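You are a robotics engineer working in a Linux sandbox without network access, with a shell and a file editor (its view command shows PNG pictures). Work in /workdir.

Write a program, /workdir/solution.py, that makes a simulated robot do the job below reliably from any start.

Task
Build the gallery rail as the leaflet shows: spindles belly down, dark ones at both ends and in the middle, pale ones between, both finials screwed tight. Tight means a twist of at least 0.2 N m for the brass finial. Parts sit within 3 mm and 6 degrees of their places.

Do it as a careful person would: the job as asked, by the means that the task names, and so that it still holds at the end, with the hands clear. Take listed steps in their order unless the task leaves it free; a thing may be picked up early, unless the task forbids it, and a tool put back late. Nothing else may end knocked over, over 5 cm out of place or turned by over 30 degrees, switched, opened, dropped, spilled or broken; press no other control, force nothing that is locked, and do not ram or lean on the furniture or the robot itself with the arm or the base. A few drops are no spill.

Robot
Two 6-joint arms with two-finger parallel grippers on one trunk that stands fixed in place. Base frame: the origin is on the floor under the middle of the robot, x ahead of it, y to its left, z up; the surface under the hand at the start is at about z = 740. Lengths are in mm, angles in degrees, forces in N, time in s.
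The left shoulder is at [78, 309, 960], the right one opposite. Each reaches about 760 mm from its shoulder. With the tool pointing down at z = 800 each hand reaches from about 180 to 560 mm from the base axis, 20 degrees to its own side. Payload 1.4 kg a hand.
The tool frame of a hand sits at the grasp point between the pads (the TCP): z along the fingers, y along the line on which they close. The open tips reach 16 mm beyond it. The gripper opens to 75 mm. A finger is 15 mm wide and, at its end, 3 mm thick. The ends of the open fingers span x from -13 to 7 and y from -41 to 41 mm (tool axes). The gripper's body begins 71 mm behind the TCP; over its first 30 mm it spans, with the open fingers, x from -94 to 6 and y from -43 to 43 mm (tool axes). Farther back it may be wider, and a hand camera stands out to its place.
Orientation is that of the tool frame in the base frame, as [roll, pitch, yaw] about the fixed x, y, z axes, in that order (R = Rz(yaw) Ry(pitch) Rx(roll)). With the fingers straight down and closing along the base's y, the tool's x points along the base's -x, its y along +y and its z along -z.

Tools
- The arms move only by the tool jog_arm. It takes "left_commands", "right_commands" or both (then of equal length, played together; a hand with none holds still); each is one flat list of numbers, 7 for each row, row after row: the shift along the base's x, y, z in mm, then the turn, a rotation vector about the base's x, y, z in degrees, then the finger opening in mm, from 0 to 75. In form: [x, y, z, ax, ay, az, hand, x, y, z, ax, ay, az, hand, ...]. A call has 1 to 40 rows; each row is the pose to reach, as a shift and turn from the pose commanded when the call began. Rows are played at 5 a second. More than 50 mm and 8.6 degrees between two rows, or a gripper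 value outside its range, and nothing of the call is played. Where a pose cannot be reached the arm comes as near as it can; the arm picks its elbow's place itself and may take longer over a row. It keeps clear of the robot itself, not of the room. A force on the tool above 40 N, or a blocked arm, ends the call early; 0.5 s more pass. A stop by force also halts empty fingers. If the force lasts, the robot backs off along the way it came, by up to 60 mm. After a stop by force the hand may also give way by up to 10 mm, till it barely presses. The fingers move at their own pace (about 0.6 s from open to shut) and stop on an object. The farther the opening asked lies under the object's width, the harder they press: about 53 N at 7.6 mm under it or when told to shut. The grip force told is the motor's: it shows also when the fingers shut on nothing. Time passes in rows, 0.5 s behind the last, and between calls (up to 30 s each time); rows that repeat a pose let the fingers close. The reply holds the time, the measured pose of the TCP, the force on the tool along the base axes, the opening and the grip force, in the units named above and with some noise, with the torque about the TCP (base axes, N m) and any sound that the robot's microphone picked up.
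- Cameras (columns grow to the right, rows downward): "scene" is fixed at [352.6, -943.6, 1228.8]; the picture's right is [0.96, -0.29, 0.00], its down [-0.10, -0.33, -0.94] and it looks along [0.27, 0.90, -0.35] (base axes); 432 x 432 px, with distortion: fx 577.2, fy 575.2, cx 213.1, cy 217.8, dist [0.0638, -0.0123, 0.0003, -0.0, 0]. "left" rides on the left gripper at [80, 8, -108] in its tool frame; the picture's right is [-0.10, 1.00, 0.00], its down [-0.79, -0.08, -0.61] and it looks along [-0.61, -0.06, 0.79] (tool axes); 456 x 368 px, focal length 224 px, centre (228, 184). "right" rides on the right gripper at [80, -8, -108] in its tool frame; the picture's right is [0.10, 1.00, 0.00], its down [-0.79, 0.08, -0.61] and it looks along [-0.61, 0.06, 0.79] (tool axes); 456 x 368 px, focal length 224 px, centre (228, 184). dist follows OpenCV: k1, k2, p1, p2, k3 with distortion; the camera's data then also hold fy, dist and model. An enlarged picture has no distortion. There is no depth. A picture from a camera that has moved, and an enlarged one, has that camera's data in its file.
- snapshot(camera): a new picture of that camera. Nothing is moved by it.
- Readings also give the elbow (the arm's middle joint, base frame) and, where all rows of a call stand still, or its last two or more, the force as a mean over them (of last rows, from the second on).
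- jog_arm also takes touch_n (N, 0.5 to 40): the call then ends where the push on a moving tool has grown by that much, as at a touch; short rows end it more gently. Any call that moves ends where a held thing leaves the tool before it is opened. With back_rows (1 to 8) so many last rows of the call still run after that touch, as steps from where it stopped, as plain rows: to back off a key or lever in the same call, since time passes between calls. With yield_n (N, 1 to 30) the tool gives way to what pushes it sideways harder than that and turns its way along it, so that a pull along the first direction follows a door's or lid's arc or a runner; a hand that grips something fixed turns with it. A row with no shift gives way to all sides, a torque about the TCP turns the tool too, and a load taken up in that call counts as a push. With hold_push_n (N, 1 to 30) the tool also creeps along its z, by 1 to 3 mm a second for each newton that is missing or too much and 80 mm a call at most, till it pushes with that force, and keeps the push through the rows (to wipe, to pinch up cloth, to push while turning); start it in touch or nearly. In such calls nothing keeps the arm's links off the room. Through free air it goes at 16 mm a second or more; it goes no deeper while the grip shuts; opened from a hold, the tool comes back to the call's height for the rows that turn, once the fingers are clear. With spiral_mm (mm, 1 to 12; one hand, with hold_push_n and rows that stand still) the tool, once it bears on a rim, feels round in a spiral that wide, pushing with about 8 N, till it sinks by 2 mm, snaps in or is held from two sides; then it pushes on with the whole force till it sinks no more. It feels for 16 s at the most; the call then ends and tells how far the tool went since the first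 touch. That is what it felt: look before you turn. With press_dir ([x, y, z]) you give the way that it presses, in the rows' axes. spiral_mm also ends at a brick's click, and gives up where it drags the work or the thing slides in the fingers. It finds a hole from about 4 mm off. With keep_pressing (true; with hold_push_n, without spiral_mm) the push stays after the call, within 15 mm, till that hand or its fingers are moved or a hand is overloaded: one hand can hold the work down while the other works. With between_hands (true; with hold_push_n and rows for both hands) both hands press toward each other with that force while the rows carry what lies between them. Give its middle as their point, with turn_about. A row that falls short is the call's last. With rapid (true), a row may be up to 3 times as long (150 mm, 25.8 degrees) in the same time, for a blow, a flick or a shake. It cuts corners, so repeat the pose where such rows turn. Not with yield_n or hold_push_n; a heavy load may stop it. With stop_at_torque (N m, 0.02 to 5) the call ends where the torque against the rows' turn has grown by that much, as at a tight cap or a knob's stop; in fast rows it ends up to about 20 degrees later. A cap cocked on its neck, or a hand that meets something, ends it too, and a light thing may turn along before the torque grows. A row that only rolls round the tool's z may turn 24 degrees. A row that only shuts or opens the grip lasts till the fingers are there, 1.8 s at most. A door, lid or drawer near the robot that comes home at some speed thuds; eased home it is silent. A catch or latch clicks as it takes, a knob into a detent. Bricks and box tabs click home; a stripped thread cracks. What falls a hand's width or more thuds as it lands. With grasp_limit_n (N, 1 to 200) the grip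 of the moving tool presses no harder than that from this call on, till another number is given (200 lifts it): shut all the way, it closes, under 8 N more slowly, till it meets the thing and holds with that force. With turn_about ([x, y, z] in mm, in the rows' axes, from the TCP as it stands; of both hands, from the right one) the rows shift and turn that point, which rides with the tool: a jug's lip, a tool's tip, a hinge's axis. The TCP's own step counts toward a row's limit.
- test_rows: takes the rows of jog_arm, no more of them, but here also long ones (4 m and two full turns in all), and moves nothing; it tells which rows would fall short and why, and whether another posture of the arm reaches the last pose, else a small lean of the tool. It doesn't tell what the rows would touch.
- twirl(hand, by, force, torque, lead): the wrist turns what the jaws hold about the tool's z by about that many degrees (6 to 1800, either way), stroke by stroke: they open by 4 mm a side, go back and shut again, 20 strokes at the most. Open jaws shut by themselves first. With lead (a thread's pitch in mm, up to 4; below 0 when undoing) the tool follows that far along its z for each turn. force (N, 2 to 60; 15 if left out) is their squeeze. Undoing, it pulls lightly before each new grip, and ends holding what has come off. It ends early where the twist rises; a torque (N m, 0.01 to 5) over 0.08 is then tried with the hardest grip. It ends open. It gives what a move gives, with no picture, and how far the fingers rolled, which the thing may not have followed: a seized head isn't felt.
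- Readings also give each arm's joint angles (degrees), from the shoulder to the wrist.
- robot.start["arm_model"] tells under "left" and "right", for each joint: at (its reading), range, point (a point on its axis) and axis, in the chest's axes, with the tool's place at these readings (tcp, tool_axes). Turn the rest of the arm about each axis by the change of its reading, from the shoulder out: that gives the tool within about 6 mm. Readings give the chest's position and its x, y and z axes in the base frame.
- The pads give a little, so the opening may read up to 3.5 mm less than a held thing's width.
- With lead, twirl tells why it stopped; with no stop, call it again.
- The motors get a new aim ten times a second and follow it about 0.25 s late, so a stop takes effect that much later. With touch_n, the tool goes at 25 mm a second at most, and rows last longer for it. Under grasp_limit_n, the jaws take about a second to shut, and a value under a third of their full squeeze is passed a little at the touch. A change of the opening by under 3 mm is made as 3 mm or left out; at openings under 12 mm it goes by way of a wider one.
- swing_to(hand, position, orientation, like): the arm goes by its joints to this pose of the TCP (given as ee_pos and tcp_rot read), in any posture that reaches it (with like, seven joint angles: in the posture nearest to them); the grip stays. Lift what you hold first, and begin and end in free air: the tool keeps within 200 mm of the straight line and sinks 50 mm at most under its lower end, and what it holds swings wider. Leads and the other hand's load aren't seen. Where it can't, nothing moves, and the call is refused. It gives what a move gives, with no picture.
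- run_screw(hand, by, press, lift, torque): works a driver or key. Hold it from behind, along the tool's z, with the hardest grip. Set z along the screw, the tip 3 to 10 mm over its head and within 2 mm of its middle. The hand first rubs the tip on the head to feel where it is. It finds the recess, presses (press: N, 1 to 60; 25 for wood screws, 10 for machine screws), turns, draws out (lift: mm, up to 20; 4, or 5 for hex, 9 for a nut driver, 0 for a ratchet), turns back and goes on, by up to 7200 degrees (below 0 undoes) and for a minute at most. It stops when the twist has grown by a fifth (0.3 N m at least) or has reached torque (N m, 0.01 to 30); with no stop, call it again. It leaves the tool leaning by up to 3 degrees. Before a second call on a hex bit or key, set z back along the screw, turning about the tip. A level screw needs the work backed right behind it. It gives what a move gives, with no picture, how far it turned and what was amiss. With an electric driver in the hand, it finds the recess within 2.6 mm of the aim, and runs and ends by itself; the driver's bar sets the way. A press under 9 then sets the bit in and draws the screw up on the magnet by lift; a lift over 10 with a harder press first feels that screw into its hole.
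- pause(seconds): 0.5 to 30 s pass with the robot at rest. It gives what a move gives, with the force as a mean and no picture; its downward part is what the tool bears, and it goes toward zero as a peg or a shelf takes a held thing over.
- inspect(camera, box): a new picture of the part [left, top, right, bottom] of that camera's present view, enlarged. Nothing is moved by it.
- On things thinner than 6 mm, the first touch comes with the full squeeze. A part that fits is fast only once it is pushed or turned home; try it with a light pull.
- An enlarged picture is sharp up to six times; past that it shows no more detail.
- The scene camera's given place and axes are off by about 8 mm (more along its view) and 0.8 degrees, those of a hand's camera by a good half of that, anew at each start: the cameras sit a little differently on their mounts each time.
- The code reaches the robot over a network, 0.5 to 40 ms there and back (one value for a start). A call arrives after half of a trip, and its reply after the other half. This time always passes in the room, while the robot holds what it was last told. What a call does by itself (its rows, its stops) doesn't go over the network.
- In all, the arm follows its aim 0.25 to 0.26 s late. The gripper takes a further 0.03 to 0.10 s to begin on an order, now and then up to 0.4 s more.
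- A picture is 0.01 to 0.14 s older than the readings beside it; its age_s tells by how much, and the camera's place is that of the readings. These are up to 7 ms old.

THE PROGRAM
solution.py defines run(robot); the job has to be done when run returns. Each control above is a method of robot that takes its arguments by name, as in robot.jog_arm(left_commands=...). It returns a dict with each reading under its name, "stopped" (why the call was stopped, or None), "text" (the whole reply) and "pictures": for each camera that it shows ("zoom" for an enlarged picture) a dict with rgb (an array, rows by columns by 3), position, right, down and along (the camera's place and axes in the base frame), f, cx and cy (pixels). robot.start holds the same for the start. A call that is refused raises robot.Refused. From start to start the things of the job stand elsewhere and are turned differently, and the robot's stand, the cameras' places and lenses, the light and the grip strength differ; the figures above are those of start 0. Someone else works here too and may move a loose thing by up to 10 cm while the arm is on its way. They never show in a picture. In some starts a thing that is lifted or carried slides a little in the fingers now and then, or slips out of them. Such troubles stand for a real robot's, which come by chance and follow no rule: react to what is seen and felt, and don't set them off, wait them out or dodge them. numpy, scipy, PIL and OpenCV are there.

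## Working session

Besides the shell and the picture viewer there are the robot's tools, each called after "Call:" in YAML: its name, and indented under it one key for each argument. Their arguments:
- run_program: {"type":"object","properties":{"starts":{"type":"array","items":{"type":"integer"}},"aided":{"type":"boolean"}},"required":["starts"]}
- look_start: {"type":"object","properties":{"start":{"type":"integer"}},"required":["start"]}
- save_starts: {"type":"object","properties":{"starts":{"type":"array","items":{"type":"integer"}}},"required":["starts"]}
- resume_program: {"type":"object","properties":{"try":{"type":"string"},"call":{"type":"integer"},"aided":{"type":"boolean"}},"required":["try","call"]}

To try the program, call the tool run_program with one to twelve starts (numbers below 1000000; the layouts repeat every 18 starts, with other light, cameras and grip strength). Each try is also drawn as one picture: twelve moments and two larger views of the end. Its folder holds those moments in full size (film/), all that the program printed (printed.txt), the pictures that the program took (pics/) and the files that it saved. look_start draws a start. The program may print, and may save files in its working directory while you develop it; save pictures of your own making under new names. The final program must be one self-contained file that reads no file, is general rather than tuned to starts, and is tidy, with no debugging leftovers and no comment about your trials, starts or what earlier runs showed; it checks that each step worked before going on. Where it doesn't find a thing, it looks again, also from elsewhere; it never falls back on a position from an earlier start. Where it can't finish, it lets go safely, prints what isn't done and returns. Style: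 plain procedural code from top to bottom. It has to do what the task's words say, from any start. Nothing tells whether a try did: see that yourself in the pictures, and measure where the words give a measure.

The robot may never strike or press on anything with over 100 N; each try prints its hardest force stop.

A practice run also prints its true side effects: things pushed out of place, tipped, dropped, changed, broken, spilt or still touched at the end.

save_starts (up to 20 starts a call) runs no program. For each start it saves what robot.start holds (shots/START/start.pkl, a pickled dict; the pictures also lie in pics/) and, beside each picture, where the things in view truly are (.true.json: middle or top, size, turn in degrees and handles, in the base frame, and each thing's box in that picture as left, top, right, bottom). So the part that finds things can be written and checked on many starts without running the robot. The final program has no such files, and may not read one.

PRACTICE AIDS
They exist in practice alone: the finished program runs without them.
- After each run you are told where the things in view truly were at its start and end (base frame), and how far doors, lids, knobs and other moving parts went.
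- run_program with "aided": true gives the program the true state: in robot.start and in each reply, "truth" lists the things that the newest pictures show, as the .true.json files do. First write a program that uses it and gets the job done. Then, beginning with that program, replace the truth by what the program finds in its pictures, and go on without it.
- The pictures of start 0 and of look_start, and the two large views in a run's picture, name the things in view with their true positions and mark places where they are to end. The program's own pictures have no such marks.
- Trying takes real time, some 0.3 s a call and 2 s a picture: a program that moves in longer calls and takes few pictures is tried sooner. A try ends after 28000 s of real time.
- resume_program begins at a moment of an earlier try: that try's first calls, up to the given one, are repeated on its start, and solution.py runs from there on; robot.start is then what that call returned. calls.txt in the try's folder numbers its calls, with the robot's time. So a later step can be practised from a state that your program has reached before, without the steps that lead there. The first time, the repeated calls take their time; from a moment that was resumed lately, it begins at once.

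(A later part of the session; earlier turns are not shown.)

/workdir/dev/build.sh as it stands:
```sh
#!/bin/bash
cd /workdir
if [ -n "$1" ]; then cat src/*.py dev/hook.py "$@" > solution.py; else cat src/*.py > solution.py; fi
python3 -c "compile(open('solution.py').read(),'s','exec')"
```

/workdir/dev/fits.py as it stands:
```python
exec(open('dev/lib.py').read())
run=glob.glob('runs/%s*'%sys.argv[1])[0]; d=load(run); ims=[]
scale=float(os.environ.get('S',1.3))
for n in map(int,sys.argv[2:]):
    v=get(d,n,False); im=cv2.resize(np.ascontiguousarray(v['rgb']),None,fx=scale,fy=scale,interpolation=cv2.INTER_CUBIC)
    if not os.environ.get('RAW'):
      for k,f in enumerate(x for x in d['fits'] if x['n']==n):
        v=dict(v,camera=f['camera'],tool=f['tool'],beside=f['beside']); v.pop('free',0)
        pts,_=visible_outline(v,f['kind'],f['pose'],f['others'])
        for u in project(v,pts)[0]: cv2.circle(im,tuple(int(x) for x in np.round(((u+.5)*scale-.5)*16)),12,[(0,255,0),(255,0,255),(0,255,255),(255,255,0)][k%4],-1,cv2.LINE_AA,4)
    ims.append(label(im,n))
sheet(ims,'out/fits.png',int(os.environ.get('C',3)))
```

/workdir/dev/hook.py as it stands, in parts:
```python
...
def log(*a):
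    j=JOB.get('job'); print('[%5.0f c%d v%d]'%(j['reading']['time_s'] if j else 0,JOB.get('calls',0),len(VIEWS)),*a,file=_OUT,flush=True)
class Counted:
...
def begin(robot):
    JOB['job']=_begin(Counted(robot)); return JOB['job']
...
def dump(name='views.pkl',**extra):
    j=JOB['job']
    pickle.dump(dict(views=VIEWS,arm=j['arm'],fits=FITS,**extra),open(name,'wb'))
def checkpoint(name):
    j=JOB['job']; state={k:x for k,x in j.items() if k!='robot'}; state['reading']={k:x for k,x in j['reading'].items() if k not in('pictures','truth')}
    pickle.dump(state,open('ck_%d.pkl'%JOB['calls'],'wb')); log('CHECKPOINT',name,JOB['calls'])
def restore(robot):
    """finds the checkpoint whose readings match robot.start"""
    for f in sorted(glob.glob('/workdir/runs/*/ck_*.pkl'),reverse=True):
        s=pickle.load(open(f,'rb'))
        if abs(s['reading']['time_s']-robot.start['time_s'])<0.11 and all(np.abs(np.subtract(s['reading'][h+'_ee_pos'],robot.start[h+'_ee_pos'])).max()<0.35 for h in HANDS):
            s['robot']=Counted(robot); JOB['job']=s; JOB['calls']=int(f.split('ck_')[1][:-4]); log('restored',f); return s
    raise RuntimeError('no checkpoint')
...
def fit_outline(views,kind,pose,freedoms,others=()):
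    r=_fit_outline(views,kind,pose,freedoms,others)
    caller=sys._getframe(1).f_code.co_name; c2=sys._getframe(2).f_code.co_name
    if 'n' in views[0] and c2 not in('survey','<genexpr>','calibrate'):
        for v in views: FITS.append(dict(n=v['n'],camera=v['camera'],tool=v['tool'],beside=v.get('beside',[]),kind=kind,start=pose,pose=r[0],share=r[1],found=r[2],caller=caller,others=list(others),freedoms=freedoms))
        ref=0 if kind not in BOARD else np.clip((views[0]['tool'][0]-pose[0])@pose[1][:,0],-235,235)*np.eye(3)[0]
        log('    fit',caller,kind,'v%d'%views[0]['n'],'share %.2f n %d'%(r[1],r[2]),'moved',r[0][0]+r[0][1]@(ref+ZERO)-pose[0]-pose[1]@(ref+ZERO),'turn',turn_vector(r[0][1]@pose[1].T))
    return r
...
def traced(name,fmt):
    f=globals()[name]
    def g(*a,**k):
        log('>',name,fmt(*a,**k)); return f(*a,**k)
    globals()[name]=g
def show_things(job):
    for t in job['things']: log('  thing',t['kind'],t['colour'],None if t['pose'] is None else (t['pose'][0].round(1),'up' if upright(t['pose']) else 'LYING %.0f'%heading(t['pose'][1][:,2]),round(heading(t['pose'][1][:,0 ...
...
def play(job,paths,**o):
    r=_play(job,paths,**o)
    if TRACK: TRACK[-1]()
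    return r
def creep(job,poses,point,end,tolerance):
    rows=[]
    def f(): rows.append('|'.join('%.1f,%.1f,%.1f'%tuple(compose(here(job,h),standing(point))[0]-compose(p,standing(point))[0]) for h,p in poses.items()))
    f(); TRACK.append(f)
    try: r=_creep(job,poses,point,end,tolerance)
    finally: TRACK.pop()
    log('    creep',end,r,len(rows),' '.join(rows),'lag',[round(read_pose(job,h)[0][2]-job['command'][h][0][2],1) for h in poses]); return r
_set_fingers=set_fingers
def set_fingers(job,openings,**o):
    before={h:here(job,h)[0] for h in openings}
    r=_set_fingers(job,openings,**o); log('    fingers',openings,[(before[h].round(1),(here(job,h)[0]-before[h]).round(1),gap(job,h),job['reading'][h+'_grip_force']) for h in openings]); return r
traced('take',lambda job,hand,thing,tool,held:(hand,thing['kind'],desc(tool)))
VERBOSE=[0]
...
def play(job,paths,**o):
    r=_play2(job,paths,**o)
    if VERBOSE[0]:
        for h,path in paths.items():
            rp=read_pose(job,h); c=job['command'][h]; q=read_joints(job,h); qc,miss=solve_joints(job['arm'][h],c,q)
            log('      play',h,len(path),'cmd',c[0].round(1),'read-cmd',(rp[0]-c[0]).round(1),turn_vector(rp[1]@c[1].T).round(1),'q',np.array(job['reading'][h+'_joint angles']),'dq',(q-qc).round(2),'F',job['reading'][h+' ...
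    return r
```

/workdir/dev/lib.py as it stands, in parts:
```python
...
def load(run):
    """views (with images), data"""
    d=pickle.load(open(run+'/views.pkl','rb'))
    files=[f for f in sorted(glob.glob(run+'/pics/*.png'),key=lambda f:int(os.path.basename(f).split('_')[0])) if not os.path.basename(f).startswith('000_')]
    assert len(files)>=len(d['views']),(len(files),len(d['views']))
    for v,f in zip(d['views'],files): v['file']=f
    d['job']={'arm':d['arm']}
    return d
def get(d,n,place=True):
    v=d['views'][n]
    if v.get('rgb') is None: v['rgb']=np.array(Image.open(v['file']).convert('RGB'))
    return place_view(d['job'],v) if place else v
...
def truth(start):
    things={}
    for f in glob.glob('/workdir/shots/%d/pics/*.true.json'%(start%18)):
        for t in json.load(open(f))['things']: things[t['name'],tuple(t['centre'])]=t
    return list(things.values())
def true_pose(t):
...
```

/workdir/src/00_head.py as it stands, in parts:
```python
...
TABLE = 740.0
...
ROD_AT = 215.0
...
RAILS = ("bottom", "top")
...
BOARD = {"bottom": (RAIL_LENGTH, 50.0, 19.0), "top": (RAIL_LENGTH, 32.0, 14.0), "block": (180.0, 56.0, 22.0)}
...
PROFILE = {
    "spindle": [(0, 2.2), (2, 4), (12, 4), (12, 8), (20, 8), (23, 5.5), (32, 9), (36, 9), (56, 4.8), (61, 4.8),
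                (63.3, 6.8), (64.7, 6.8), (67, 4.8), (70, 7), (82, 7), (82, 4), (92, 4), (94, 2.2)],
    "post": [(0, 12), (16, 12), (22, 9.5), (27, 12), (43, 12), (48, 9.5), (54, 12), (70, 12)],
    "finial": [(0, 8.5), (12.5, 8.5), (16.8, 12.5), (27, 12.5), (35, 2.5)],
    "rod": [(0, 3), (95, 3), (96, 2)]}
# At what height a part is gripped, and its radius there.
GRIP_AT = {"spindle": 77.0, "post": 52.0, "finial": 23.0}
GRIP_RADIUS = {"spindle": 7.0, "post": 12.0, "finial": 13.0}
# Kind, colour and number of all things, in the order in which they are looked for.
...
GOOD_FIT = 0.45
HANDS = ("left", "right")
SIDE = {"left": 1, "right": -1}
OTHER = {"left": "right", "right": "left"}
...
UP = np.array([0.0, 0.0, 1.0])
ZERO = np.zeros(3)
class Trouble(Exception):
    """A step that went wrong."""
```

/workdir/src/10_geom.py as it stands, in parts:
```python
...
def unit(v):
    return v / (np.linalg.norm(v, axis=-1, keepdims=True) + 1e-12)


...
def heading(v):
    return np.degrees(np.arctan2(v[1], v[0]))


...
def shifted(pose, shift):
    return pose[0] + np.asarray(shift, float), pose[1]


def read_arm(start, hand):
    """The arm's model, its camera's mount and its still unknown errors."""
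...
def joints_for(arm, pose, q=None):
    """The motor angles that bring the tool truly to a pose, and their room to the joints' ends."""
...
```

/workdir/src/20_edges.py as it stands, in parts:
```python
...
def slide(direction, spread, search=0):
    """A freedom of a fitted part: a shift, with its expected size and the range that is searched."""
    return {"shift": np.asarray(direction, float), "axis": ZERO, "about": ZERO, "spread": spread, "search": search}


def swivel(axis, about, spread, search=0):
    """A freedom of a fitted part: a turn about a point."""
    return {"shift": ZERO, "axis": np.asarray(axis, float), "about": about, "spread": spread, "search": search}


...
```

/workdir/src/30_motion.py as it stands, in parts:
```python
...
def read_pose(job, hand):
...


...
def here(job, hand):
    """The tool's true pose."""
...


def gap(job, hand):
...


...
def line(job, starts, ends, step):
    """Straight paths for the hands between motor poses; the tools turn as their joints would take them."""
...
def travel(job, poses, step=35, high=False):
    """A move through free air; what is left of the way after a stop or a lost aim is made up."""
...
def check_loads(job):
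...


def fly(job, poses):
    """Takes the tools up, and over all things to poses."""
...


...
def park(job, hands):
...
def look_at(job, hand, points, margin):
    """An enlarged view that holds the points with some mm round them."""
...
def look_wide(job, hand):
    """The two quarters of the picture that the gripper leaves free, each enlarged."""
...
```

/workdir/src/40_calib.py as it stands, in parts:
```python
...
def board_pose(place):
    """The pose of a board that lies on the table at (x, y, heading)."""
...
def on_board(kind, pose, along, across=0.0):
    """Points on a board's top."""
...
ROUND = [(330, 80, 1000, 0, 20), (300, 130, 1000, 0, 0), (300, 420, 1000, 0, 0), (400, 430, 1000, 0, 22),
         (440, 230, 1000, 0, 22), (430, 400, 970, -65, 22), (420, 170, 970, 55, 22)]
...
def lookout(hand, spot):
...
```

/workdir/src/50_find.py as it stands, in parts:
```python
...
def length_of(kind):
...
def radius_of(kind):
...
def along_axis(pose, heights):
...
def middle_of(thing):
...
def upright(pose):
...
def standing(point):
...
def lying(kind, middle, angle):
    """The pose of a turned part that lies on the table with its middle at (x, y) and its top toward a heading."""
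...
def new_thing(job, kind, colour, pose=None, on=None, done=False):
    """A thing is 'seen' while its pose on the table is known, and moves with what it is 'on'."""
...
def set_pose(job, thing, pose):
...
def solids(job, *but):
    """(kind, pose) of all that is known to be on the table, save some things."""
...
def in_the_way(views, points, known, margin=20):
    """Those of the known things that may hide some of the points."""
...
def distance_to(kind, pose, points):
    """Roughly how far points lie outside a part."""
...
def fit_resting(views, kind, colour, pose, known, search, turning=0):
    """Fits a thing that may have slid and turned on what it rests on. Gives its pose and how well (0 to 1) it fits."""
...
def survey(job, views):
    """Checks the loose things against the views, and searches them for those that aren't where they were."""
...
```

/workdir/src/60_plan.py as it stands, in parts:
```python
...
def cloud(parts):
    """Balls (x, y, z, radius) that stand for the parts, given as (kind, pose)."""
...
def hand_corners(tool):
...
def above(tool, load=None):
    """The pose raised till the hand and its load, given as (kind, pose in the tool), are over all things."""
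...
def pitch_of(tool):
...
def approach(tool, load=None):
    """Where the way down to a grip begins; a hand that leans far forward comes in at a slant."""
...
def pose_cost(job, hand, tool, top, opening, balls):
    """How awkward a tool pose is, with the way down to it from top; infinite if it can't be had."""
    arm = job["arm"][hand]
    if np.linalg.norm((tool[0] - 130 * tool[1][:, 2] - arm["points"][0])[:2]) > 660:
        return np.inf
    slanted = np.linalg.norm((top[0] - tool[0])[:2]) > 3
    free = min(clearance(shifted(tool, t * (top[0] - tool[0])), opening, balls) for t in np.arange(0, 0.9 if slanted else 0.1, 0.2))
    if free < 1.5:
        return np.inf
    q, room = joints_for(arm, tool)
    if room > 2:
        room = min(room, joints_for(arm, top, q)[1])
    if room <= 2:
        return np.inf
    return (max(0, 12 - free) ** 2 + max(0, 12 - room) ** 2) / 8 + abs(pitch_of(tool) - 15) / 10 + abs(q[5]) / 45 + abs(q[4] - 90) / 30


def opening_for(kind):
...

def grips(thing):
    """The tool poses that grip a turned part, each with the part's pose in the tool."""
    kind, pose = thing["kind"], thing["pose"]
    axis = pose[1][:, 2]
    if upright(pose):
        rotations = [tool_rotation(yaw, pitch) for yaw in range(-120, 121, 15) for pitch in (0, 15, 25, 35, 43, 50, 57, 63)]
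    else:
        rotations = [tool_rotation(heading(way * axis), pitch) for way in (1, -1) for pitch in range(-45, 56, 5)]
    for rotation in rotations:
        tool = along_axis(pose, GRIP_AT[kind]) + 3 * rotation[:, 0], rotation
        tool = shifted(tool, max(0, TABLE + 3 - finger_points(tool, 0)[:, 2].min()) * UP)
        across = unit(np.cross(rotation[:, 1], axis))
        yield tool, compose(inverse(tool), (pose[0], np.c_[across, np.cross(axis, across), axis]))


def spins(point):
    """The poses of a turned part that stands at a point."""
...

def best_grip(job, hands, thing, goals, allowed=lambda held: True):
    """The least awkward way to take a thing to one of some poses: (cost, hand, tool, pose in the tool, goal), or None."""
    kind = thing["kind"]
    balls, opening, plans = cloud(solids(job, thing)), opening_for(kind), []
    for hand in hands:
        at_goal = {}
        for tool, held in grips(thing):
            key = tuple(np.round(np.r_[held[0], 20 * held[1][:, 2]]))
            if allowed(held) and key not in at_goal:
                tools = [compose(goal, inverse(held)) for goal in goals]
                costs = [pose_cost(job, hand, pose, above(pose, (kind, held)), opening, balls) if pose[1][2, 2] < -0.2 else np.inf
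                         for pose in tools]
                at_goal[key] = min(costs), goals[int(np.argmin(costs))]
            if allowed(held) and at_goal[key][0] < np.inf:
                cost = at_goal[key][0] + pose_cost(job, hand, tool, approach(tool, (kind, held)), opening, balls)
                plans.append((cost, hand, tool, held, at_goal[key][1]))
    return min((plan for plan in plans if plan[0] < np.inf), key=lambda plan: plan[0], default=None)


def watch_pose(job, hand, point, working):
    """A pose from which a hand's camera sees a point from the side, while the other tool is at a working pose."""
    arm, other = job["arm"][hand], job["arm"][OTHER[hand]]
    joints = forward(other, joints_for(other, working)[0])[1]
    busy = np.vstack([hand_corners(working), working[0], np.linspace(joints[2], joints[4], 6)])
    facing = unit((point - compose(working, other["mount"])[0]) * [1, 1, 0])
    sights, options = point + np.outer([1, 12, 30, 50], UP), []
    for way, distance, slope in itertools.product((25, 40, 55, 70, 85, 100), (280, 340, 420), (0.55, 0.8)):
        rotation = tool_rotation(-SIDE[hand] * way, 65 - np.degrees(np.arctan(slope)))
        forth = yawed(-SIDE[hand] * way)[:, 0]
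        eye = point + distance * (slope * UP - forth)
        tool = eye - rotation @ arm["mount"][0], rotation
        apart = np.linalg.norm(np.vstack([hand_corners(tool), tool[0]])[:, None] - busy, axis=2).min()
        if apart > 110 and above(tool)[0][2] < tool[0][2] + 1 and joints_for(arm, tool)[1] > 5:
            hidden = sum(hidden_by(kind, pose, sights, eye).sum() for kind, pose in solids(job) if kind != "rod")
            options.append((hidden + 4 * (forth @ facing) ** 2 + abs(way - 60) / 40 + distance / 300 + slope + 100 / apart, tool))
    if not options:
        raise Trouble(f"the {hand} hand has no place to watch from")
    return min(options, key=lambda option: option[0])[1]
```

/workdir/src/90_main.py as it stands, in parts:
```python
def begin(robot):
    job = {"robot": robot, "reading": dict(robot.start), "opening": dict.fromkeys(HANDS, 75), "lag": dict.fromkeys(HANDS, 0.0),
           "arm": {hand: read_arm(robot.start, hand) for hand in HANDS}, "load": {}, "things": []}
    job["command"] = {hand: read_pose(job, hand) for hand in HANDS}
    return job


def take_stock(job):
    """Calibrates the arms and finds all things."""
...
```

```bash
cd /workdir && python3 - <<'EOF'
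import re
p='src/00_head.py'; s=open(p).read()
s=s.replace('''GRIP_AT = {"spindle": 77.0, "post": 52.0, "finial": 23.0}
GRIP_RADIUS = {"spindle": 7.0, "post": 12.0, "finial": 13.0}''','''GRIP_AT = {"spindle": 77.0, "post": 56.0, "finial": 23.0, "rod": 62.0}
GRIP_RADIUS = {"spindle": 7.0, "post": 12.0, "finial": 13.0, "rod": 3.0}
# The bottom rail is worked on at this distance, where a hand can stand upright over its rods.
WORK_X = 435.0
RAILS_APART = 95.0''')
open(p,'w').write(s)

p='src/60_plan.py'; s=open(p).read()
s=s.replace('''    return (max(0, 12 - free) ** 2 + max(0, 12 - room) ** 2) / 8 + abs(pitch_of(tool) - 15) / 10 + abs(q[5]) / 45 + abs(q[4] - 90) / 30
''','''    # A nearly straight elbow makes the arm wander.
    tight = max(0, 12 - free) ** 2 + max(0, 12 - room) ** 2 + max(0, 62 - q[2]) ** 2 / 6
    return tight / 8 + abs(pitch_of(tool) - 15) / 10 + abs(q[5]) / 45 + abs(q[4] - 90) / 30
''')
s=s.replace('''    slanted = np.linalg.norm((top[0] - tool[0])[:2]) > 3
''','''    if tool[1][2, 2] > -0.2 or hand_corners(tool)[:, 2].min() < TABLE + 1.5:
        return np.inf
    slanted = np.linalg.norm((top[0] - tool[0])[:2]) > 3
''')
s=s.replace("(0, 15, 25, 35, 43, 50, 57, 63)","(0, 15, 25, 35, 43, 50, 57, 63, 67)")
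s=s.replace("tool = along_axis(pose, GRIP_AT[kind]) + 3 * rotation[:, 0], rotation","tool = along_axis(pose, GRIP_AT[kind]), rotation")
a=s.index('def best_grip'); b=s.index('def watch_pose')
s=s[:a]+'''def best_grip(job, thing, goals, pose=None, allowed=None):
    """The least awkward way to take a part, from its own pose or another, to one of some poses, or None."""
    kind = thing["kind"]
    balls, opening, plans = cloud(solids(job, thing)), opening_for(kind), []
    for hand in HANDS:
        at_goal = {}
        for tool, held in grips(kind, pose or thing["pose"]):
            key = tuple(np.round(np.r_[held[0], 20 * held[1][:, 2]]))
            if (allowed and not allowed(held)) or at_goal.get(key, [0])[0] == np.inf:
                continue
            cost = pose_cost(job, hand, tool, approach(tool, (kind, held)), opening, balls)
            if cost < np.inf and key not in at_goal:
                ends = [compose(goal, inverse(held)) for goal in goals]
                costs = [pose_cost(job, hand, end, above(end, (kind, held)), opening, balls) for end in ends]
                at_goal[key] = min(costs), goals[int(np.argmin(costs))]
            if cost < np.inf and at_goal[key][0] < np.inf:
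                plans.append({"cost": cost + at_goal[key][0], "at goal": at_goal[key][0], "goal": at_goal[key][1],
                              "hand": hand, "tool": tool, "held": held})
    return min(plans, key=lambda plan: plan["cost"], default=None)


def free_spots(job, thing, reserved=()):
    """On each side the best open place for setting a part down."""
    balls, spots = cloud(solids(job, thing) + list(reserved)), []
    for hand in HANDS:
        places = np.array(list(itertools.product(range(250, 440, 15), SIDE[hand] * np.arange(100, 530, 15), [TABLE])))
        free = np.linalg.norm(places[:, None, :2] - balls[:, :2], axis=2).min(1)
        reach = np.linalg.norm((places - job["arm"][hand]["points"][0])[:, :2], axis=1)
        spots.append(places[np.argmin(np.maximum(0, 110 - free) + 0.4 * np.abs(reach - 310))])
    return spots


def step_aside(job, thing, reserved=()):
    """A plan that stands a part on an open place, or else lays it down there so that it can be stood up next."""
    spots = free_spots(job, thing, reserved)
    on_end = [pose for spot in spots for pose in spins(spot)]
    plan = best_grip(job, thing, on_end)
    if plan is None and not upright(thing["pose"]):
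        on_side = [lying(thing["kind"], spot, angle) for spot in spots for angle in range(0, 360, 20)]
        plans = [(best_grip(job, thing, on_end[::2], pose), pose) for pose in on_side]
        plans = sorted((pair for pair in plans if pair[0]), key=lambda pair: pair[0]["cost"])
        plan = next(filter(None, (best_grip(job, thing, [pose]) for _, pose in plans)), None)
    if plan is None:
        raise Trouble(f"a {thing['kind']} can't be gripped where it is")
    return plan


def rail_path(job):
    """Poses for drawing the bottom rail near, between the blocks. It shoves the top rail before it and then backs off."""
    pose, paths = job["bottom"]["pose"], []
    blocks = cloud([(kind, place) for kind, place in solids(job) if kind == "block"])[:, :3]
    start = np.r_[pose[0][:2], heading(pose[1][:, 0])]
    nearest = WORK_X - RAILS_APART + (BOARD["bottom"][1] + BOARD["top"][1]) / 2
    for y in range(-150, 151, 10):
        path = [board_pose(place) for place in (*np.linspace(start, [nearest, y, 90], 7)[1:], [WORK_X, y, 90])]
        free = min(distance_to("bottom", step, blocks).min(initial=100) for step in path)
        paths.append((10 * max(0, 35 - free) + abs(y), path))
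    return min(paths, key=lambda option: option[0])[1]


def handle_grip(job, hand, handle, path):
    """The best tool pose for gripping a rod or its post, and for following the bottom rail along a path."""
    kind, rail = handle["kind"], job["bottom"]["pose"]
    fixed = cloud(solids(job, job["top"], job["bottom"], *(thing for thing in job["things"] if thing["on"] is job["bottom"])))
    options = []
    for tool, _ in grips(kind, handle["pose"]):
        cost = pose_cost(job, hand, tool, approach(tool), opening_for(kind), cloud(solids(job, handle)))
        for pose in (compose(step, compose(inverse(rail), tool)) for step in path if cost < np.inf):
            cost += pose_cost(job, hand, pose, pose, opening_for(kind), fixed) / 3
        options.append((cost, tool))
    cost, tool = min(options, key=lambda option: option[0])
    if cost == np.inf:
        raise Trouble("the bottom rail can't be drawn near")
    return tool


'''+s[b:]
s=s.replace('''def grips(thing):
    """The tool poses that grip a turned part, each with the part's pose in the tool."""
    kind, pose = thing["kind"], thing["pose"]
''','''def grips(kind, pose):
    """The tool poses that grip a turned part, each with the part's pose in the tool."""
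''')
open(p,'w').write(s)
EOF
cat > dev/p2.py <<'EOF'
exec(open('dev/lib.py').read())
def desc(t): return '(%.0f,%.0f) yaw %.0f pitch %.0f'%(*t[0][:2],heading(np.cross(t[1][:,1],UP)),pitch_of(t))
def fake_job(n):
    st=pickle.load(open('shots/%d/start.pkl'%n,'rb'))
    job={'arm':{h:read_arm(st,h) for h in HANDS},'things':[],'load':{}}
    for t in truth(n):
        k,p=true_pose(t)
        if k:
            th=new_thing(job,k,'red' if 'dark' in t['name'] else 'tan',p)
            if k in RAILS: job[k]=th
    job['rods']={s:new_thing(job,'rod',None,standing(on_board('bottom',job['bottom']['pose'],s*ROD_AT)),job['bottom'],True) for s in(1,-1)}
    return job
def show(job,tag,plan):
    if not plan: print('   ',tag,'NONE'); return
    q=joints_for(job['arm'][plan['hand']],plan['tool'])[0]; end=compose(plan['goal'],inverse(plan['held'])); q2=joints_for(job['arm'][plan['hand']],end)[0]
    print('   ',tag,'%.0f/%.0f'%(plan['cost'],plan['at goal']),plan['hand'],desc(plan['tool']),'e%.0f'%q[2],'->',desc(end),'e%.0f'%q2[2],'' if upright(plan['goal']) else 'LYING')
if __name__=='__main__':
  for n in map(int,sys.argv[1:]):
    t0=time.time(); job=fake_job(n); path=rail_path(job); top=job['top']['pose']
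    shoved=board_pose([WORK_X-RAILS_APART,top[0][1],90])
    swept=[('bottom',p) for p in path+[job['bottom']['pose']]]+[('top',(top[0]+t*(shoved[0]-top[0]),top[1] if t<.5 else shoved[1])) for t in np.linspace(0,1,6)]
    print(n,'y',path[-1][0][1])
    for t in job['things']:
        if t['kind'] in('post','finial') and min(distance_to(k,p,middle_of(t)*[1,1,0]+(TABLE+5)*UP) for k,p in swept)<40:
            plan=step_aside(job,t,swept); show(job,'aside '+t['kind'],plan); t['pose']=plan['goal']
    try: print('    pull',[desc(handle_grip(job,h,job['rods'][SIDE[h]],path)) for h in HANDS])
    except Trouble as e: print('    !!',e)
    set_pose(job,job['bottom'],path[-1]); set_pose(job,job['top'],shoved)
    for side in(1,-1):
        t=max((t for t in job['things'] if t['kind']=='post' and not t['done']),key=lambda t:side*t['pose'][0][1])
        plan=best_grip(job,t,spins(job['rods'][side]['pose'][0])); show(job,'post',plan); t.update(done=True,pose=job['rods'][side]['pose'])
    print('    %.0fs'%(time.time()-t0))
EOF
(python3 dev/p2.py 0 1 2 3 4 5 6 7 8 > out/a.txt 2>&1 & python3 dev/p2.py 9 10 11 12 13 14 15 16 17 > out/b.txt 2>&1; wait); cat out/a.txt out/b.txt
```

```text
0 y 0.0
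    aside post 0/0 right (400,56) yaw 45 pitch 15 e68 -> (325,-460) yaw -30 pitch 15 e128 
    aside post 0/0 right (445,-205) yaw 15 pitch 15 e103 -> (250,-520) yaw -45 pitch 15 e132 
    pull ['(684,199) yaw -15 pitch 43', '(640,-229) yaw 0 pitch 35']
    post 7/4 right (325,-460) yaw -30 pitch 50 e163 -> (435,215) yaw 60 pitch 50 e65 
    post 0/0 right (250,-520) yaw -45 pitch 15 e132 -> (435,-215) yaw 15 pitch 15 e105 
    13s
1 y 10.0
    aside post 0/0 left (407,294) yaw 0 pitch 15 e118 -> (325,460) yaw 30 pitch 15 e128 
    aside post 6/2 right (622,-198) yaw 15 pitch 35 e71 -> (325,-460) yaw -30 pitch 35 e149 
    pull ['(498,222) yaw -15 pitch 15', '(558,-204) yaw 15 pitch 15']
    post 0/0 left (325,460) yaw 30 pitch 15 e128 -> (435,225) yaw -15 pitch 15 e106 
    post 0/0 right (325,-460) yaw -30 pitch 15 e128 -> (435,-205) yaw 15 pitch 15 e105 
    12s
2 y -70.0
    pull ['(537,133) yaw -15 pitch 15', '(545,-297) yaw 0 pitch 15']
    post 6/3 left (621,86) yaw -15 pitch 43 e72 -> (435,145) yaw -15 pitch 43 e133 
    post 10/4 right (736,-357) yaw 0 pitch 57 e56 -> (435,-285) yaw 0 pitch 57 e153 
    8s
3 y -70.0
    aside post 0/0 left (347,120) yaw -30 pitch 15 e120 -> (325,460) yaw 30 pitch 15 e128 
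    pull ['(571,135) yaw -15 pitch 25', '(555,-295) yaw 0 pitch 15']
    post 0/0 left (325,460) yaw 30 pitch 15 e128 -> (435,145) yaw -15 pitch 15 e99 
    post 4/2 right (628,-301) yaw 0 pitch 35 e72 -> (435,-285) yaw 0 pitch 35 e132 
    11s
4 y -110.0
    pull ['(511,128) yaw -15 pitch 15', '(571,-298) yaw 0 pitch 15']
    post 0/0 left (561,291) yaw 0 pitch 15 e63 -> (435,105) yaw -30 pitch 15 e93 
    post 0/0 right (341,-504) yaw -30 pitch 15 e118 -> (435,-325) yaw -0 pitch 15 e108 
    8s
5 y 50.0
    aside post 0/0 left (523,159) yaw -15 pitch 15 e72 -> (325,460) yaw 30 pitch 15 e128 
    aside post 2/1 right (524,-44) yaw 30 pitch 25 e70 -> (325,-460) yaw -30 pitch 25 e138 
    pull ['(647,237) yaw 0 pitch 35', '(625,-193) yaw 15 pitch 35']
    post 0/0 left (325,460) yaw 30 pitch 15 e128 -> (435,265) yaw 0 pitch 15 e108 
    post 0/0 right (325,-460) yaw -30 pitch 15 e128 -> (435,-165) yaw 15 pitch 15 e101 
    13s
6 y 0.0
    pull ['(533,194) yaw -15 pitch 15', '(571,-234) yaw 15 pitch 15']
    post 0/0 left (315,289) yaw 0 pitch 15 e141 -> (435,215) yaw -15 pitch 15 e106 
    post 21/5 right (774,-261) yaw 0 pitch 63 e41 -> (435,-215) yaw 15 pitch 63 e155 
    8s
7 y -40.0
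    aside post 0/0 left (505,189) yaw -15 pitch 15 e82 -> (370,310) yaw -0 pitch 15 e127 
    aside post 0/0 right (365,-156) yaw 30 pitch 15 e120 -> (325,-460) yaw -30 pitch 15 e128 
    pull ['(621,168) yaw -15 pitch 35', '(577,-260) yaw 0 pitch 15']
    post 0/0 left (370,310) yaw 0 pitch 15 e127 -> (435,175) yaw -15 pitch 15 e102 
    post 0/0 right (325,-460) yaw -30 pitch 15 e128 -> (435,-255) yaw -0 pitch 15 e108 
    14s
8 y -40.0
    pull ['(527,243) yaw -15 pitch 15', '(565,-185) yaw 15 pitch 15']
    post 0/0 left (533,372) yaw 15 pitch 15 e74 -> (435,175) yaw -15 pitch 15 e102 
    post 6/3 right (673,-270) yaw 0 pitch 43 e66 -> (435,-255) yaw 0 pitch 43 e139 
    8s
9 y -10.0
    pull ['(617,162) yaw -15 pitch 35', '(565,-264) yaw 0 pitch 15']
    post 0/0 left (548,352) yaw 15 pitch 15 e68 -> (435,205) yaw -15 pitch 15 e105 
    post 0/0 right (422,-321) yaw 0 pitch 15 e113 -> (435,-225) yaw 15 pitch 15 e106 
    7s
10 y 90.0
    pull ['(591,333) yaw 0 pitch 25', '(553,-95) yaw 15 pitch 25']
    post 7/3 left (658,475) yaw 0 pitch 43 e57 -> (435,305) yaw 0 pitch 43 e140 
    post 2/1 right (602,-350) yaw 0 pitch 25 e63 -> (435,-125) yaw 30 pitch 25 e110 
    7s
11 y 0.0
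    pull ['(523,238) yaw -15 pitch 15', '(553,-190) yaw 15 pitch 15']
    post 0/0 left (286,433) yaw 30 pitch 15 e139 -> (435,215) yaw -15 pitch 15 e106 
    post 4/2 right (640,-233) yaw 0 pitch 35 e64 -> (435,-215) yaw 15 pitch 35 e129 
    8s
12 y 60.0
    pull ['(598,250) yaw -15 pitch 25', '(502,-168) yaw 15 pitch 15']
    post 8/4 left (684,492) yaw 15 pitch 50 e58 -> (435,275) yaw 0 pitch 50 e147 
    post 3/1 right (585,-269) yaw 15 pitch 25 e71 -> (435,-155) yaw 15 pitch 25 e113 
    7s
13 y 0.0
    aside post 0/0 right (301,-78) yaw 45 pitch 15 e123 -> (325,-460) yaw -30 pitch 15 e128 
    pull ['(530,204) yaw -15 pitch 15', '(582,-222) yaw 15 pitch 25']
    post 2/1 left (547,436) yaw 15 pitch 25 e81 -> (435,215) yaw -15 pitch 25 e118 
    post 0/0 right (325,-460) yaw -30 pitch 15 e128 -> (435,-215) yaw 15 pitch 15 e106 
    11s
14 y -110.0
    aside post 0/0 left (500,103) yaw -30 pitch 15 e72 -> (325,460) yaw 30 pitch 15 e128 
    pull ['(559,133) yaw -30 pitch 25', '(575,-297) yaw 0 pitch 15']
    post 0/0 left (325,460) yaw 30 pitch 15 e128 -> (435,105) yaw -30 pitch 15 e94 
    post 0/0 right (267,-395) yaw -30 pitch 15 e147 -> (435,-325) yaw -0 pitch 15 e108 
    10s
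15 y -10.0
    pull ['(584,204) yaw -15 pitch 25', '(554,-224) yaw 15 pitch 15']
    post 6/3 left (661,477) yaw 15 pitch 43 e59 -> (435,205) yaw -15 pitch 43 e137 
    post 10/4 right (737,-379) yaw 0 pitch 57 e53 -> (435,-225) yaw 15 pitch 57 e151 
    7s
16 y -50.0
    pull ['(548,179) yaw -15 pitch 15', '(592,-249) yaw 15 pitch 25']
    post 8/4 left (668,71) yaw -15 pitch 50 e59 -> (435,165) yaw -15 pitch 50 e141 
    post 10/5 right (710,-394) yaw -30 pitch 57 e62 -> (435,-265) yaw -0 pitch 57 e152 
    8s
17 y -20.0
    pull ['(571,183) yaw -15 pitch 25', '(533,-245) yaw 0 pitch 15']
    post 6/3 left (645,76) yaw -15 pitch 43 e58 -> (435,195) yaw -15 pitch 43 e137 
    post 0/0 right (259,-303) yaw 0 pitch 15 e153 -> (435,-235) yaw 15 pitch 15 e107 
    9s
```

```bash
cd /workdir && python3 - <<'EOF'
p='src/60_plan.py'; s=open(p).read()
s=s.replace('''                costs = [pose_cost(job, hand, end, above(end, (kind, held)), opening, balls) for end in ends]
''','''                costs = [pose_cost(job, hand, end, above(end, (kind, held)), opening, balls)
                         + np.linalg.norm(end[0] - tool[0]) / 300 for end in ends]
''')
s=s.replace('''plans.append({"cost": cost + at_goal[key][0], "at goal": at_goal[key][0], "goal": at_goal[key][1],
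                              "hand": hand, "tool": tool, "held": held})''','''plans.append({"cost": cost + at_goal[key][0], "at goal": at_goal[key][0], "goal": at_goal[key][1],
                              "hand": hand, "tool": tool, "held": held})''')
open(p,'w').write(s)
EOF
cat > src/70_skills.py <<'EOF'
# ---------------------------------------------------------------- taking and setting down

def sag(job, hand):
    """How far the tool is above its command; this grows when it bears on something."""
    return read_pose(job, hand)[0][2] - job["command"][hand][0][2]


def creep(job, poses, point, end, tolerance):
    """Lowers the tools step by step, steering a point on each over its place in a pose, till it is end mm above it.

    The joints stick and lag, so each step goes by the readings. Tells whether the points got there.
    """
    for _ in range(45):
        misses = {hand: compose(here(job, hand), standing(point))[0] - compose(pose, standing(point))[0] for hand, pose in poses.items()}
        aligned = all(np.linalg.norm(miss[:2]) < tolerance or miss[2] < -2 for miss in misses.values())
        if aligned and all(miss[2] < end for miss in misses.values()):
            return True
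        if any(sag(job, hand) > 13 for hand in poses):
            return False
        rows = {}
        for hand, miss in misses.items():
            down = np.clip(0.6 * (miss[2] - max(end, 0) - 2), 1.2, 8) * (miss[2] > end and (aligned or miss[2] > max(end, 0) + 4))
            rows[hand] = [shifted(job["command"][hand], np.r_[np.clip(-0.7 * miss[:2], -2.5, 2.5), -down])]
        play(job, rows)
        check_loads(job)
    return False


def nudge(job, shifts, step=3):
    """Shifts the hands' commands, whatever the tools then do."""
    return play(job, line(job, job["command"], {hand: shifted(job["command"][hand], shift) for hand, shift in shifts.items()}, step))


def ends_of(kind, pose):
    return along_axis(pose, np.array([0, length_of(kind)]))


def look_again(job, hand, thing, search):
    """Fits a loose part anew from close by."""
    kind = thing["kind"]
    view = look_at(job, hand, ends_of(kind, thing["pose"]), radius_of(kind) + search + 6)
    pose, fit = fit_resting([view], kind, thing["colour"], thing["pose"], solids(job, thing), search, 2 * search)
    if fit < GOOD_FIT:
        thing["seen"] = False
        raise Trouble(f"a {kind} isn't where it was")
    thing["pose"] = pose


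def make_way(job, hand, point):
    """Parks the other hand if it is near where a hand has to go."""
    if SIDE[hand] * (point[1] - here(job, OTHER[hand])[0][1]) < 300:
        park(job, [OTHER[hand]])


def take(job, thing, plan):
    """Grips a part as planned, and lifts it clear."""
    kind, hand, tool = thing["kind"], plan["hand"], plan["tool"]
    on_part = compose(inverse(thing["pose"]), tool)
    job["opening"][hand] = opening_for(kind)
    make_way(job, hand, tool[0])
    fly(job, {hand: approach(tool)})
    look_again(job, hand, thing, 7)
    travel(job, {hand: shifted(compose(thing["pose"], on_part), 10 * UP)}, 15)
    look_again(job, hand, thing, 3)
    tool = compose(thing["pose"], on_part)
    creep(job, {hand: tool}, ZERO, 2, 1.2)
    set_fingers(job, {hand: 0})
    if abs(gap(job, hand) + 2 - 2 * GRIP_RADIUS[kind]) > 5:
        set_fingers(job, {hand: opening_for(kind)})
        raise Trouble(f"the {hand} hand missed a {kind}")
    grip = compose(inverse(here(job, hand)), (thing["pose"][0], tool[1] @ plan["held"][1]))
    job["load"][hand] = kind, (grip[0] * [1, 0, 1], grip[1])
    thing.update(seen=False, on=None)
    travel(job, {hand: shifted(tool, 22 * UP)}, 5)
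    travel(job, {hand: approach(tool, job["load"][hand])}, 15)


def let_go(job, openings):
    """Opens the fingers and takes them up clear."""
    for hand in openings:
        job["load"].pop(hand, None)
    set_fingers(job, openings)
    travel(job, {hand: approach(here(job, hand)) for hand in openings}, 12)


def fit_load(job, hand, views):
    """Fits the held part, which may have slid along its length or swung between the pads."""
    kind, held = job["load"][hand]
    tool = views[0]["tool"]
    pose, closing = compose(tool, held), tool[1][:, 1]
    axis, across = pose[1][:, 2], np.cross(pose[1][:, 2], closing)
    for search in (4, 14):
        freedoms = [slide(axis, search, search), slide(closing, 2, 1), slide(across, 3, 3),
                    swivel(closing, tool[0], search, 1.5 * search - 4), swivel(across, tool[0], 1)]
        fitted, share, _ = fit_outline(views, kind, pose, freedoms)
        if share > 0.55:
            job["load"][hand] = kind, compose(inverse(tool), fitted)
            return
    raise Trouble(f"the {kind} in the {hand} hand can't be made out")


def set_down(job, thing, plan):
    """Sets the held part on the table."""
    hand, goal = plan["hand"], plan["goal"]
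    make_way(job, hand, goal[0])
    fly(job, {hand: above(compose(goal, inverse(job["load"][hand][1])), job["load"][hand])})
    travel(job, {hand: compose(shifted(goal, 15 * UP), inverse(job["load"][hand][1]))}, 15)
    kind, held = job["load"][hand]
    creep(job, {hand: compose(goal, inverse(held))}, held[0], 2, 5)
    nudge(job, {hand: -4 * UP})
    pose = compose(here(job, hand), held)
    thing.update(pose=(np.r_[pose[0][:2], goal[0][2]], goal[1]), seen=True)
    let_go(job, {hand: opening_for(kind)})


def bring(job, thing, goals, allowed=None):
    """Takes a part with a grip that suits one of the goals, setting it down in between as needed. Gives the plan."""
    for _ in range(4):
        plan = best_grip(job, thing, goals, allowed=allowed)
        if plan and plan["at goal"] < 9:
            take(job, thing, plan)
            return plan
        plan = step_aside(job, thing)
        take(job, thing, plan)
        set_down(job, thing, plan)
    raise Trouble(f"no good grip was found on a {thing['kind']}")


# ---------------------------------------------------------------- drawing the rails near

def look_round(job, spots=ROUND):
    """Looks over the table with both hands and finds all loose things anew."""
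    views = []
    for hand in HANDS:
        make_way(job, hand, ZERO)
        job["opening"][hand] = 0
        for spot in spots:
            fly(job, {hand: lookout(hand, spot)})
            views += look_wide(job, hand)
    survey(job, views)


def look_at_rail(job, hand, rail, search):
    """Fits a rail anew from close by."""
    kind, tool = rail["kind"], here(job, hand)
    along = np.clip((tool[0] - rail["pose"][0]) @ rail["pose"][1][:, 0], -160, 160)
    view = look_at(job, hand, on_board(kind, rail["pose"], along + np.array([-75, 75])), 40)
    near = on_board(kind, rail["pose"], along)
    freedoms = [slide(way, search, search) for way in np.eye(3)[:2]] + [swivel(UP, near, 0.5)]
    pose, share, found = fit_outline([view], kind, rail["pose"], freedoms, in_the_way([view], near[None], solids(job, rail), 90))
    if share < GOOD_FIT or found < 30:
        rail["seen"] = False
        raise Trouble(f"the {kind} rail isn't where it was")
    return pose


def draw_near(job):
    """Clears the way and draws both rails toward the robot, holding the bottom one by its rods."""
    bottom, top = job["bottom"], job["top"]
    path = rail_path(job)
    shoved = board_pose([WORK_X - RAILS_APART, top["pose"][0][1], 90])
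    swept = [("bottom", pose) for pose in [bottom["pose"]] + path]
    swept += [("top", (place, pose[1])) for pose in (top["pose"], shoved) for place in np.linspace(top["pose"][0], shoved[0], 6)]
    for thing in job["things"]:
        loose = thing["kind"] in PROFILE and thing["seen"] and not thing["on"]
        if loose and min(distance_to(*place, ends_of(thing["kind"], thing["pose"])).min() for place in swept) < 30:
            plan = step_aside(job, thing, swept)
            take(job, thing, plan)
            set_down(job, thing, plan)
    handles = {hand: job["posts"].get(SIDE[hand], job["rods"][SIDE[hand]]) for hand in HANDS}
    tools = {hand: handle_grip(job, hand, handles[hand], path) for hand in HANDS}
    openings = {hand: opening_for(handles[hand]["kind"]) + 6 for hand in HANDS}
    job["opening"].update(openings)
    fly(job, {hand: approach(tools[hand]) for hand in HANDS})
    for hand in HANDS:
        tools[hand] = compose(look_at_rail(job, hand, bottom, 7), compose(inverse(bottom["pose"]), tools[hand]))
    travel(job, {hand: shifted(tools[hand], 10 * UP) for hand in HANDS}, 15)
    creep(job, tools, ZERO, 3, 1.5)
    set_fingers(job, dict.fromkeys(HANDS, 0))
    if any(gap(job, hand) < 2 for hand in HANDS):
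        raise Trouble("the bottom rail's rods were missed")
    grips_on_rail = {hand: compose(inverse(bottom["pose"]), here(job, hand)) for hand in HANDS}
    for pose in path:
        travel(job, {hand: compose(pose, grips_on_rail[hand]) for hand in HANDS}, 10)
    set_pose(job, bottom, path[-1])
    set_pose(job, top, shoved if top["pose"][0][0] > shoved[0][0] else top["pose"])
    let_go(job, openings)


# ---------------------------------------------------------------- setting parts in

def across_view(view, point, spread, search):
    """The two freedoms of shifting that a view can tell at a point."""
    ray = unit(point - view["camera"][0])
    sideways = unit(np.cross(ray, UP))
    return [slide(sideways, 4, search), slide(np.cross(sideways, ray), spread, search)]


def sight(job, hand, host, mouth):
    """Looks with both hands at the held part and at the rail or rod that takes it. Gives the point where it enters."""
    kind, held = job["load"][hand]
    part = kind, compose(here(job, hand), held)
    points = np.vstack([ends_of(*part), mouth - 10 * UP])
    views = [look_at(job, hand, points, 30), look_at(job, OTHER[hand], points, 20)]
    pose = host["pose"]
    for view in views:
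        others = in_the_way([view], mouth[None], solids(job, host), 70) + [part]
        freedoms = across_view(view, mouth, 0.5, 7) + [swivel(UP, mouth, 0.2)] * (host["kind"] in BOARD)
        fitted, share, found = fit_outline([view], host["kind"], pose, freedoms, others)
        if share < 0.45 or found < 15:
            job["bottom"]["seen"] = False
            raise Trouble("the bottom rail isn't where it was")
        shift = compose(fitted, compose(inverse(pose), standing(mouth)))[0] - mouth
        if view is views[0]:
            pose, mouth = fitted, mouth + shift
        else:
            view.update(camera=shifted(view["camera"], -shift), tool=shifted(view["tool"], -shift),
                        beside=[(views[0]["tool"], views[0]["gap"])])
            del view["free"]
    fit_load(job, hand, views)
    return mouth


def set_in(job, hand, goal, host, depth):
    """Brings the held part over its socket or rod, steers it in and lowers it by depth."""
    kind, entry = job["load"][hand][0], goal[0] + depth * UP
    hover = compose(shifted(goal, (depth + 20) * UP), inverse(job["load"][hand][1]))
    fly(job, {hand: above(hover, job["load"][hand]), OTHER[hand]: watch_pose(job, OTHER[hand], entry, hover)})
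    mouth = entry
    for _ in range(5):
        travel(job, {hand: compose((mouth + 20 * UP, goal[1]), inverse(job["load"][hand][1]))}, 15)
        for end in (5, -5):
            mouth = sight(job, hand, host, entry)
            held = job["load"][hand][1]
            tool = compose((mouth, goal[1]), inverse(held))
            entered = creep(job, {hand: tool}, held[0], end, 0.6 if end < 0 else 1.0)
        if entered:
            break
    else:
        raise Trouble(f"a {kind} doesn't go in")
    creep(job, {hand: shifted(tool, -depth * UP)}, held[0], 1.5, 5)
    nudge(job, {hand: -6 * UP})


def fit_post(job, side):
    rod = job["rods"][side]
    loose = [thing for thing in job["things"] if thing["kind"] == "post" and thing["seen"] and not thing["done"]]
    thing = max(loose, key=lambda post: side * post["pose"][0][1])
    plan = bring(job, thing, spins(rod["pose"][0]))
    set_in(job, plan["hand"], plan["goal"], rod, length_of("rod"))
    thing.update(pose=plan["goal"], seen=True, on=job["bottom"], done=True)
    job["posts"][side] = thing
    let_go(job, {plan["hand"]: opening_for("post")})


EOF
sed -i 's/"load": {}, "things": \[\]}/"load": {}, "things": [], "posts": {}}/' src/90_main.py
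python3 - <<'EOF'
p='/workdir/dev/hook.py'; s=open(p).read()
s=s.replace("traced('take',lambda job,hand,thing,tool,held:(hand,thing['kind'],desc(tool)))","traced('take',lambda job,thing,plan:(plan['hand'],thing['kind'],thing['colour'],desc(plan['tool']),'->',desc(compose(plan['goal'],inverse(plan['held']))),round(plan['cost'],1)))")
s=s.replace("s['robot']=Counted(robot);","s['robot']=Counted(robot); s.setdefault('posts',{});")
s=s.replace("'lag',[round(read_pose(job,h)[0][2]-job['command'][h][0][2],1) for h in poses]","'lag',*['%.1f'%sag(job,h) for h in poses]")
open(p,'w').write(s)
EOF
cat > dev/r1.py <<'EOF'
def run(robot):
    try:
        if robot.start['time_s']>0: job=restore(robot)
        else:
            job=begin(robot); take_stock(job); checkpoint('stock')
        if job['bottom']['pose'][0][0]>480:
            draw_near(job); checkpoint('drawn'); show_things(job)
            look_round(job,ROUND[:2]+ROUND[4:5]); show_things(job); checkpoint('round')
        for side in (1,-1):
            if side not in job['posts']: fit_post(job,side); checkpoint('post')
        park(job,HANDS); checkpoint('parked')
    except Exception:
        log(traceback.format_exc())
    dump()
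EOF
dev/build.sh dev/r1.py
```

```text
(no output)
```

Call:
resume_program:
  try: "runs/012_start7"
  call: 91

```text
start 7: the program ran to its end; ended at 147 s after 52 calls; force stops 0; side effects: none; picture: runs/019_start7/film.png
truly, at the start (base frame, mm): bottom rail middle [599.0, -46.0, 798.0], turned -96.0 degrees; top rail middle [435.0, -55.0, 747.0], turned -89.0 degrees; end post middle [505.0, 189.0, 775.0], turned -50.0 degrees; end post middle [365.0, -156.0, 775.0], turned 176.0 degrees; dark spindle middle [522.0, 255.0, 797.0], turned -85.0 degrees; pale spindle middle [566.0, 259.0, 797.0], turned -85.0 degrees; pale spindle middle [581.0, -352.0, 797.0], turned -96.0 degrees; dark spindle middle [538.0, -347.0, 797.0], turned -96.0 degrees; dark spindle middle [609.0, 263.0, 797.0], turned -85.0 degrees; pale spindle middle [494.0, -343.0, 797.0], turned -96.0 degrees; pale spindle middle [653.0, 267.0, 797.0], turned -85.0 degrees; dark spindle middle [625.0, -357.0, 797.0], turned -96.0 degrees; brass finial middle [499.0, 374.0, 757.0], turned -56.0 degrees; brass finial middle [507.0, -430.0, 757.0], turned -89.0 degrees; spindle block middle [588.0, 261.0, 751.0], turned -85.0 degrees; spindle block middle [560.0, -350.0, 751.0], turned -96.0 degrees
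truly, at the end (base frame, mm): bottom rail middle [599.0, -46.0, 798.0], turned -96.0 degrees; top rail middle [435.0, -55.0, 747.0], turned -89.0 degrees; end post middle [352.0, 313.0, 775.0], turned -33.0 degrees; end post middle [310.0, -455.0, 775.0], turned 130.0 degrees; dark spindle middle [522.0, 255.0, 797.0], turned -85.0 degrees; pale spindle middle [566.0, 259.0, 797.0], turned -85.0 degrees; pale spindle middle [581.0, -352.0, 797.0], turned -96.0 degrees; dark spindle middle [538.0, -347.0, 797.0], turned -96.0 degrees; dark spindle middle [609.0, 263.0, 797.0], turned -85.0 degrees; pale spindle middle [494.0, -343.0, 797.0], turned -96.0 degrees; pale spindle middle [653.0, 267.0, 797.0], turned -85.0 degrees; dark spindle middle [625.0, -357.0, 797.0], turned -96.0 degrees; brass finial middle [499.0, 374.0, 757.0], turned -56.0 degrees; brass finial middle [507.0, -430.0, 757.0], turned -89.0 degrees; spindle block middle [560.0, -350.0, 751.0], turned -96.0 degrees; spindle block middle [588.0, 261.0, 751.0], turned -85.0 degrees
```

```bash
cd /workdir && cut -c1-330 runs/019_start7/out.txt
```

```text
[   76 c91 v0] restored /workdir/runs/012_start7/ck_91.pkl
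[   76 c91 v0] > take ('right', 'post', 'red', '[ 380.3 -159.8  796. ] yaw 15 pitch 15', '->', '[ 325. -460.  796.] yaw -30 pitch 15', np.float64(1.3))
[   82 c93 v1]     fit fit_resting post v0 share 0.84 n 225 moved [0.27 1.2  0.  ] turn [0. 0. 0.]
[   84 c95 v2]     fit fit_resting post v1 share 0.88 n 222 moved [0.41 0.18 0.  ] turn [0. 0. 0.]
[   88 c100 v2]     creep 2 True 6 1.5,0.3,12.2 -0.5,-0.2,7.3 0.1,0.1,5.4 0.4,0.3,4.9 -0.3,0.4,3.5 -0.6,0.4,1.8 lag 2.2
[   89 c101 v2]     fingers {'right': 0} [(array([ 380.4, -158.1,  797.8]), array([-0.1,  0. , -0.2]), 21.5, 55.6)]
[  103 c111 v2]     creep 2 True 7 1.3,0.3,16.5 -0.0,0.3,8.1 -0.3,-0.1,6.0 -0.3,-0.1,5.2 0.4,-0.9,3.9 0.0,-0.7,2.7 -0.3,-0.2,1.7 lag 1.4
[  105 c113 v2]     fingers {'right': 38.0} [(array([ 323.9, -459.4,  797.8]), array([ 0.6,  0.2, -1.8]), 38.4, 0.1)]
[  107 c114 v2] > take ('left', 'post', 'red', '[522.  183.7 796. ] yaw -15 pitch 15', '->', '[370. 310. 796.] yaw -0 pitch 15', np.float64(0.8))
[  113 c116 v3]     fit fit_resting post v2 share 0.91 n 242 moved [-0.32  0.51  0.  ] turn [0. 0. 0.]
[  115 c118 v4]     fit fit_resting post v3 share 0.86 n 215 moved [0.26 1.   0.  ] turn [0. 0. 0.]
[  120 c125 v4]     creep 2 True 8 1.7,-1.7,13.5 -0.3,-1.2,6.6 -0.6,-1.1,5.8 -0.7,-0.7,5.5 -0.8,-0.1,5.0 0.0,0.5,4.3 0.1,0.5,3.1 0.5,0.5,1.4 lag 3.4
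[  121 c126 v4]     fingers {'left': 0} [(array([522.5, 185.7, 797.4]), array([-0.2,  0.1, -0.8]), 22.4, 54.5)]
[  136 c138 v4]     creep 2 True 8 -0.3,0.8,15.6 0.5,0.5,8.3 0.3,0.1,5.9 0.3,0.1,5.9 1.0,-0.1,4.8 0.2,-0.4,3.9 -0.3,-0.4,2.7 -0.2,-0.3,1.1 lag 1.7
[  138 c140 v4]     fingers {'left': 38.0} [(array([370.1, 309.6, 797.7]), array([-0.5, -0. , -2. ]), 38.4, 0.0)]
[  147 c143 v5]     fit look_at_rail bottom v4 share 0.18 n 31 moved [2.3 0.1 0. ] turn [ 0.    0.   -0.07]
[  147 c143 v5] Traceback (most recent call last):
  File "solution.py", line 1724, in run
    draw_near(job); checkpoint('drawn'); show_things(job)
    ~~~~~~~~~^^^^^
  File "solution.py", line 1536, in draw_near
    tools[hand] = compose(look_at_rail(job, hand, bottom, 7), compose(inverse(bottom["pose"]), tools[hand]))
                          ~~~~~~~~~~~~^^^^^^^^^^^^^^^^^^^^^^
  File "solution.py", line 1513, in look_at_rail
    raise Trouble(f"the {kind} rail isn't where it was")
<run_path>.Trouble: the bottom rail isn't where it was
```

```bash
cd /workdir && S=1.6 C=2 python3 dev/fits.py 019 4
```

```text
(no output)
```

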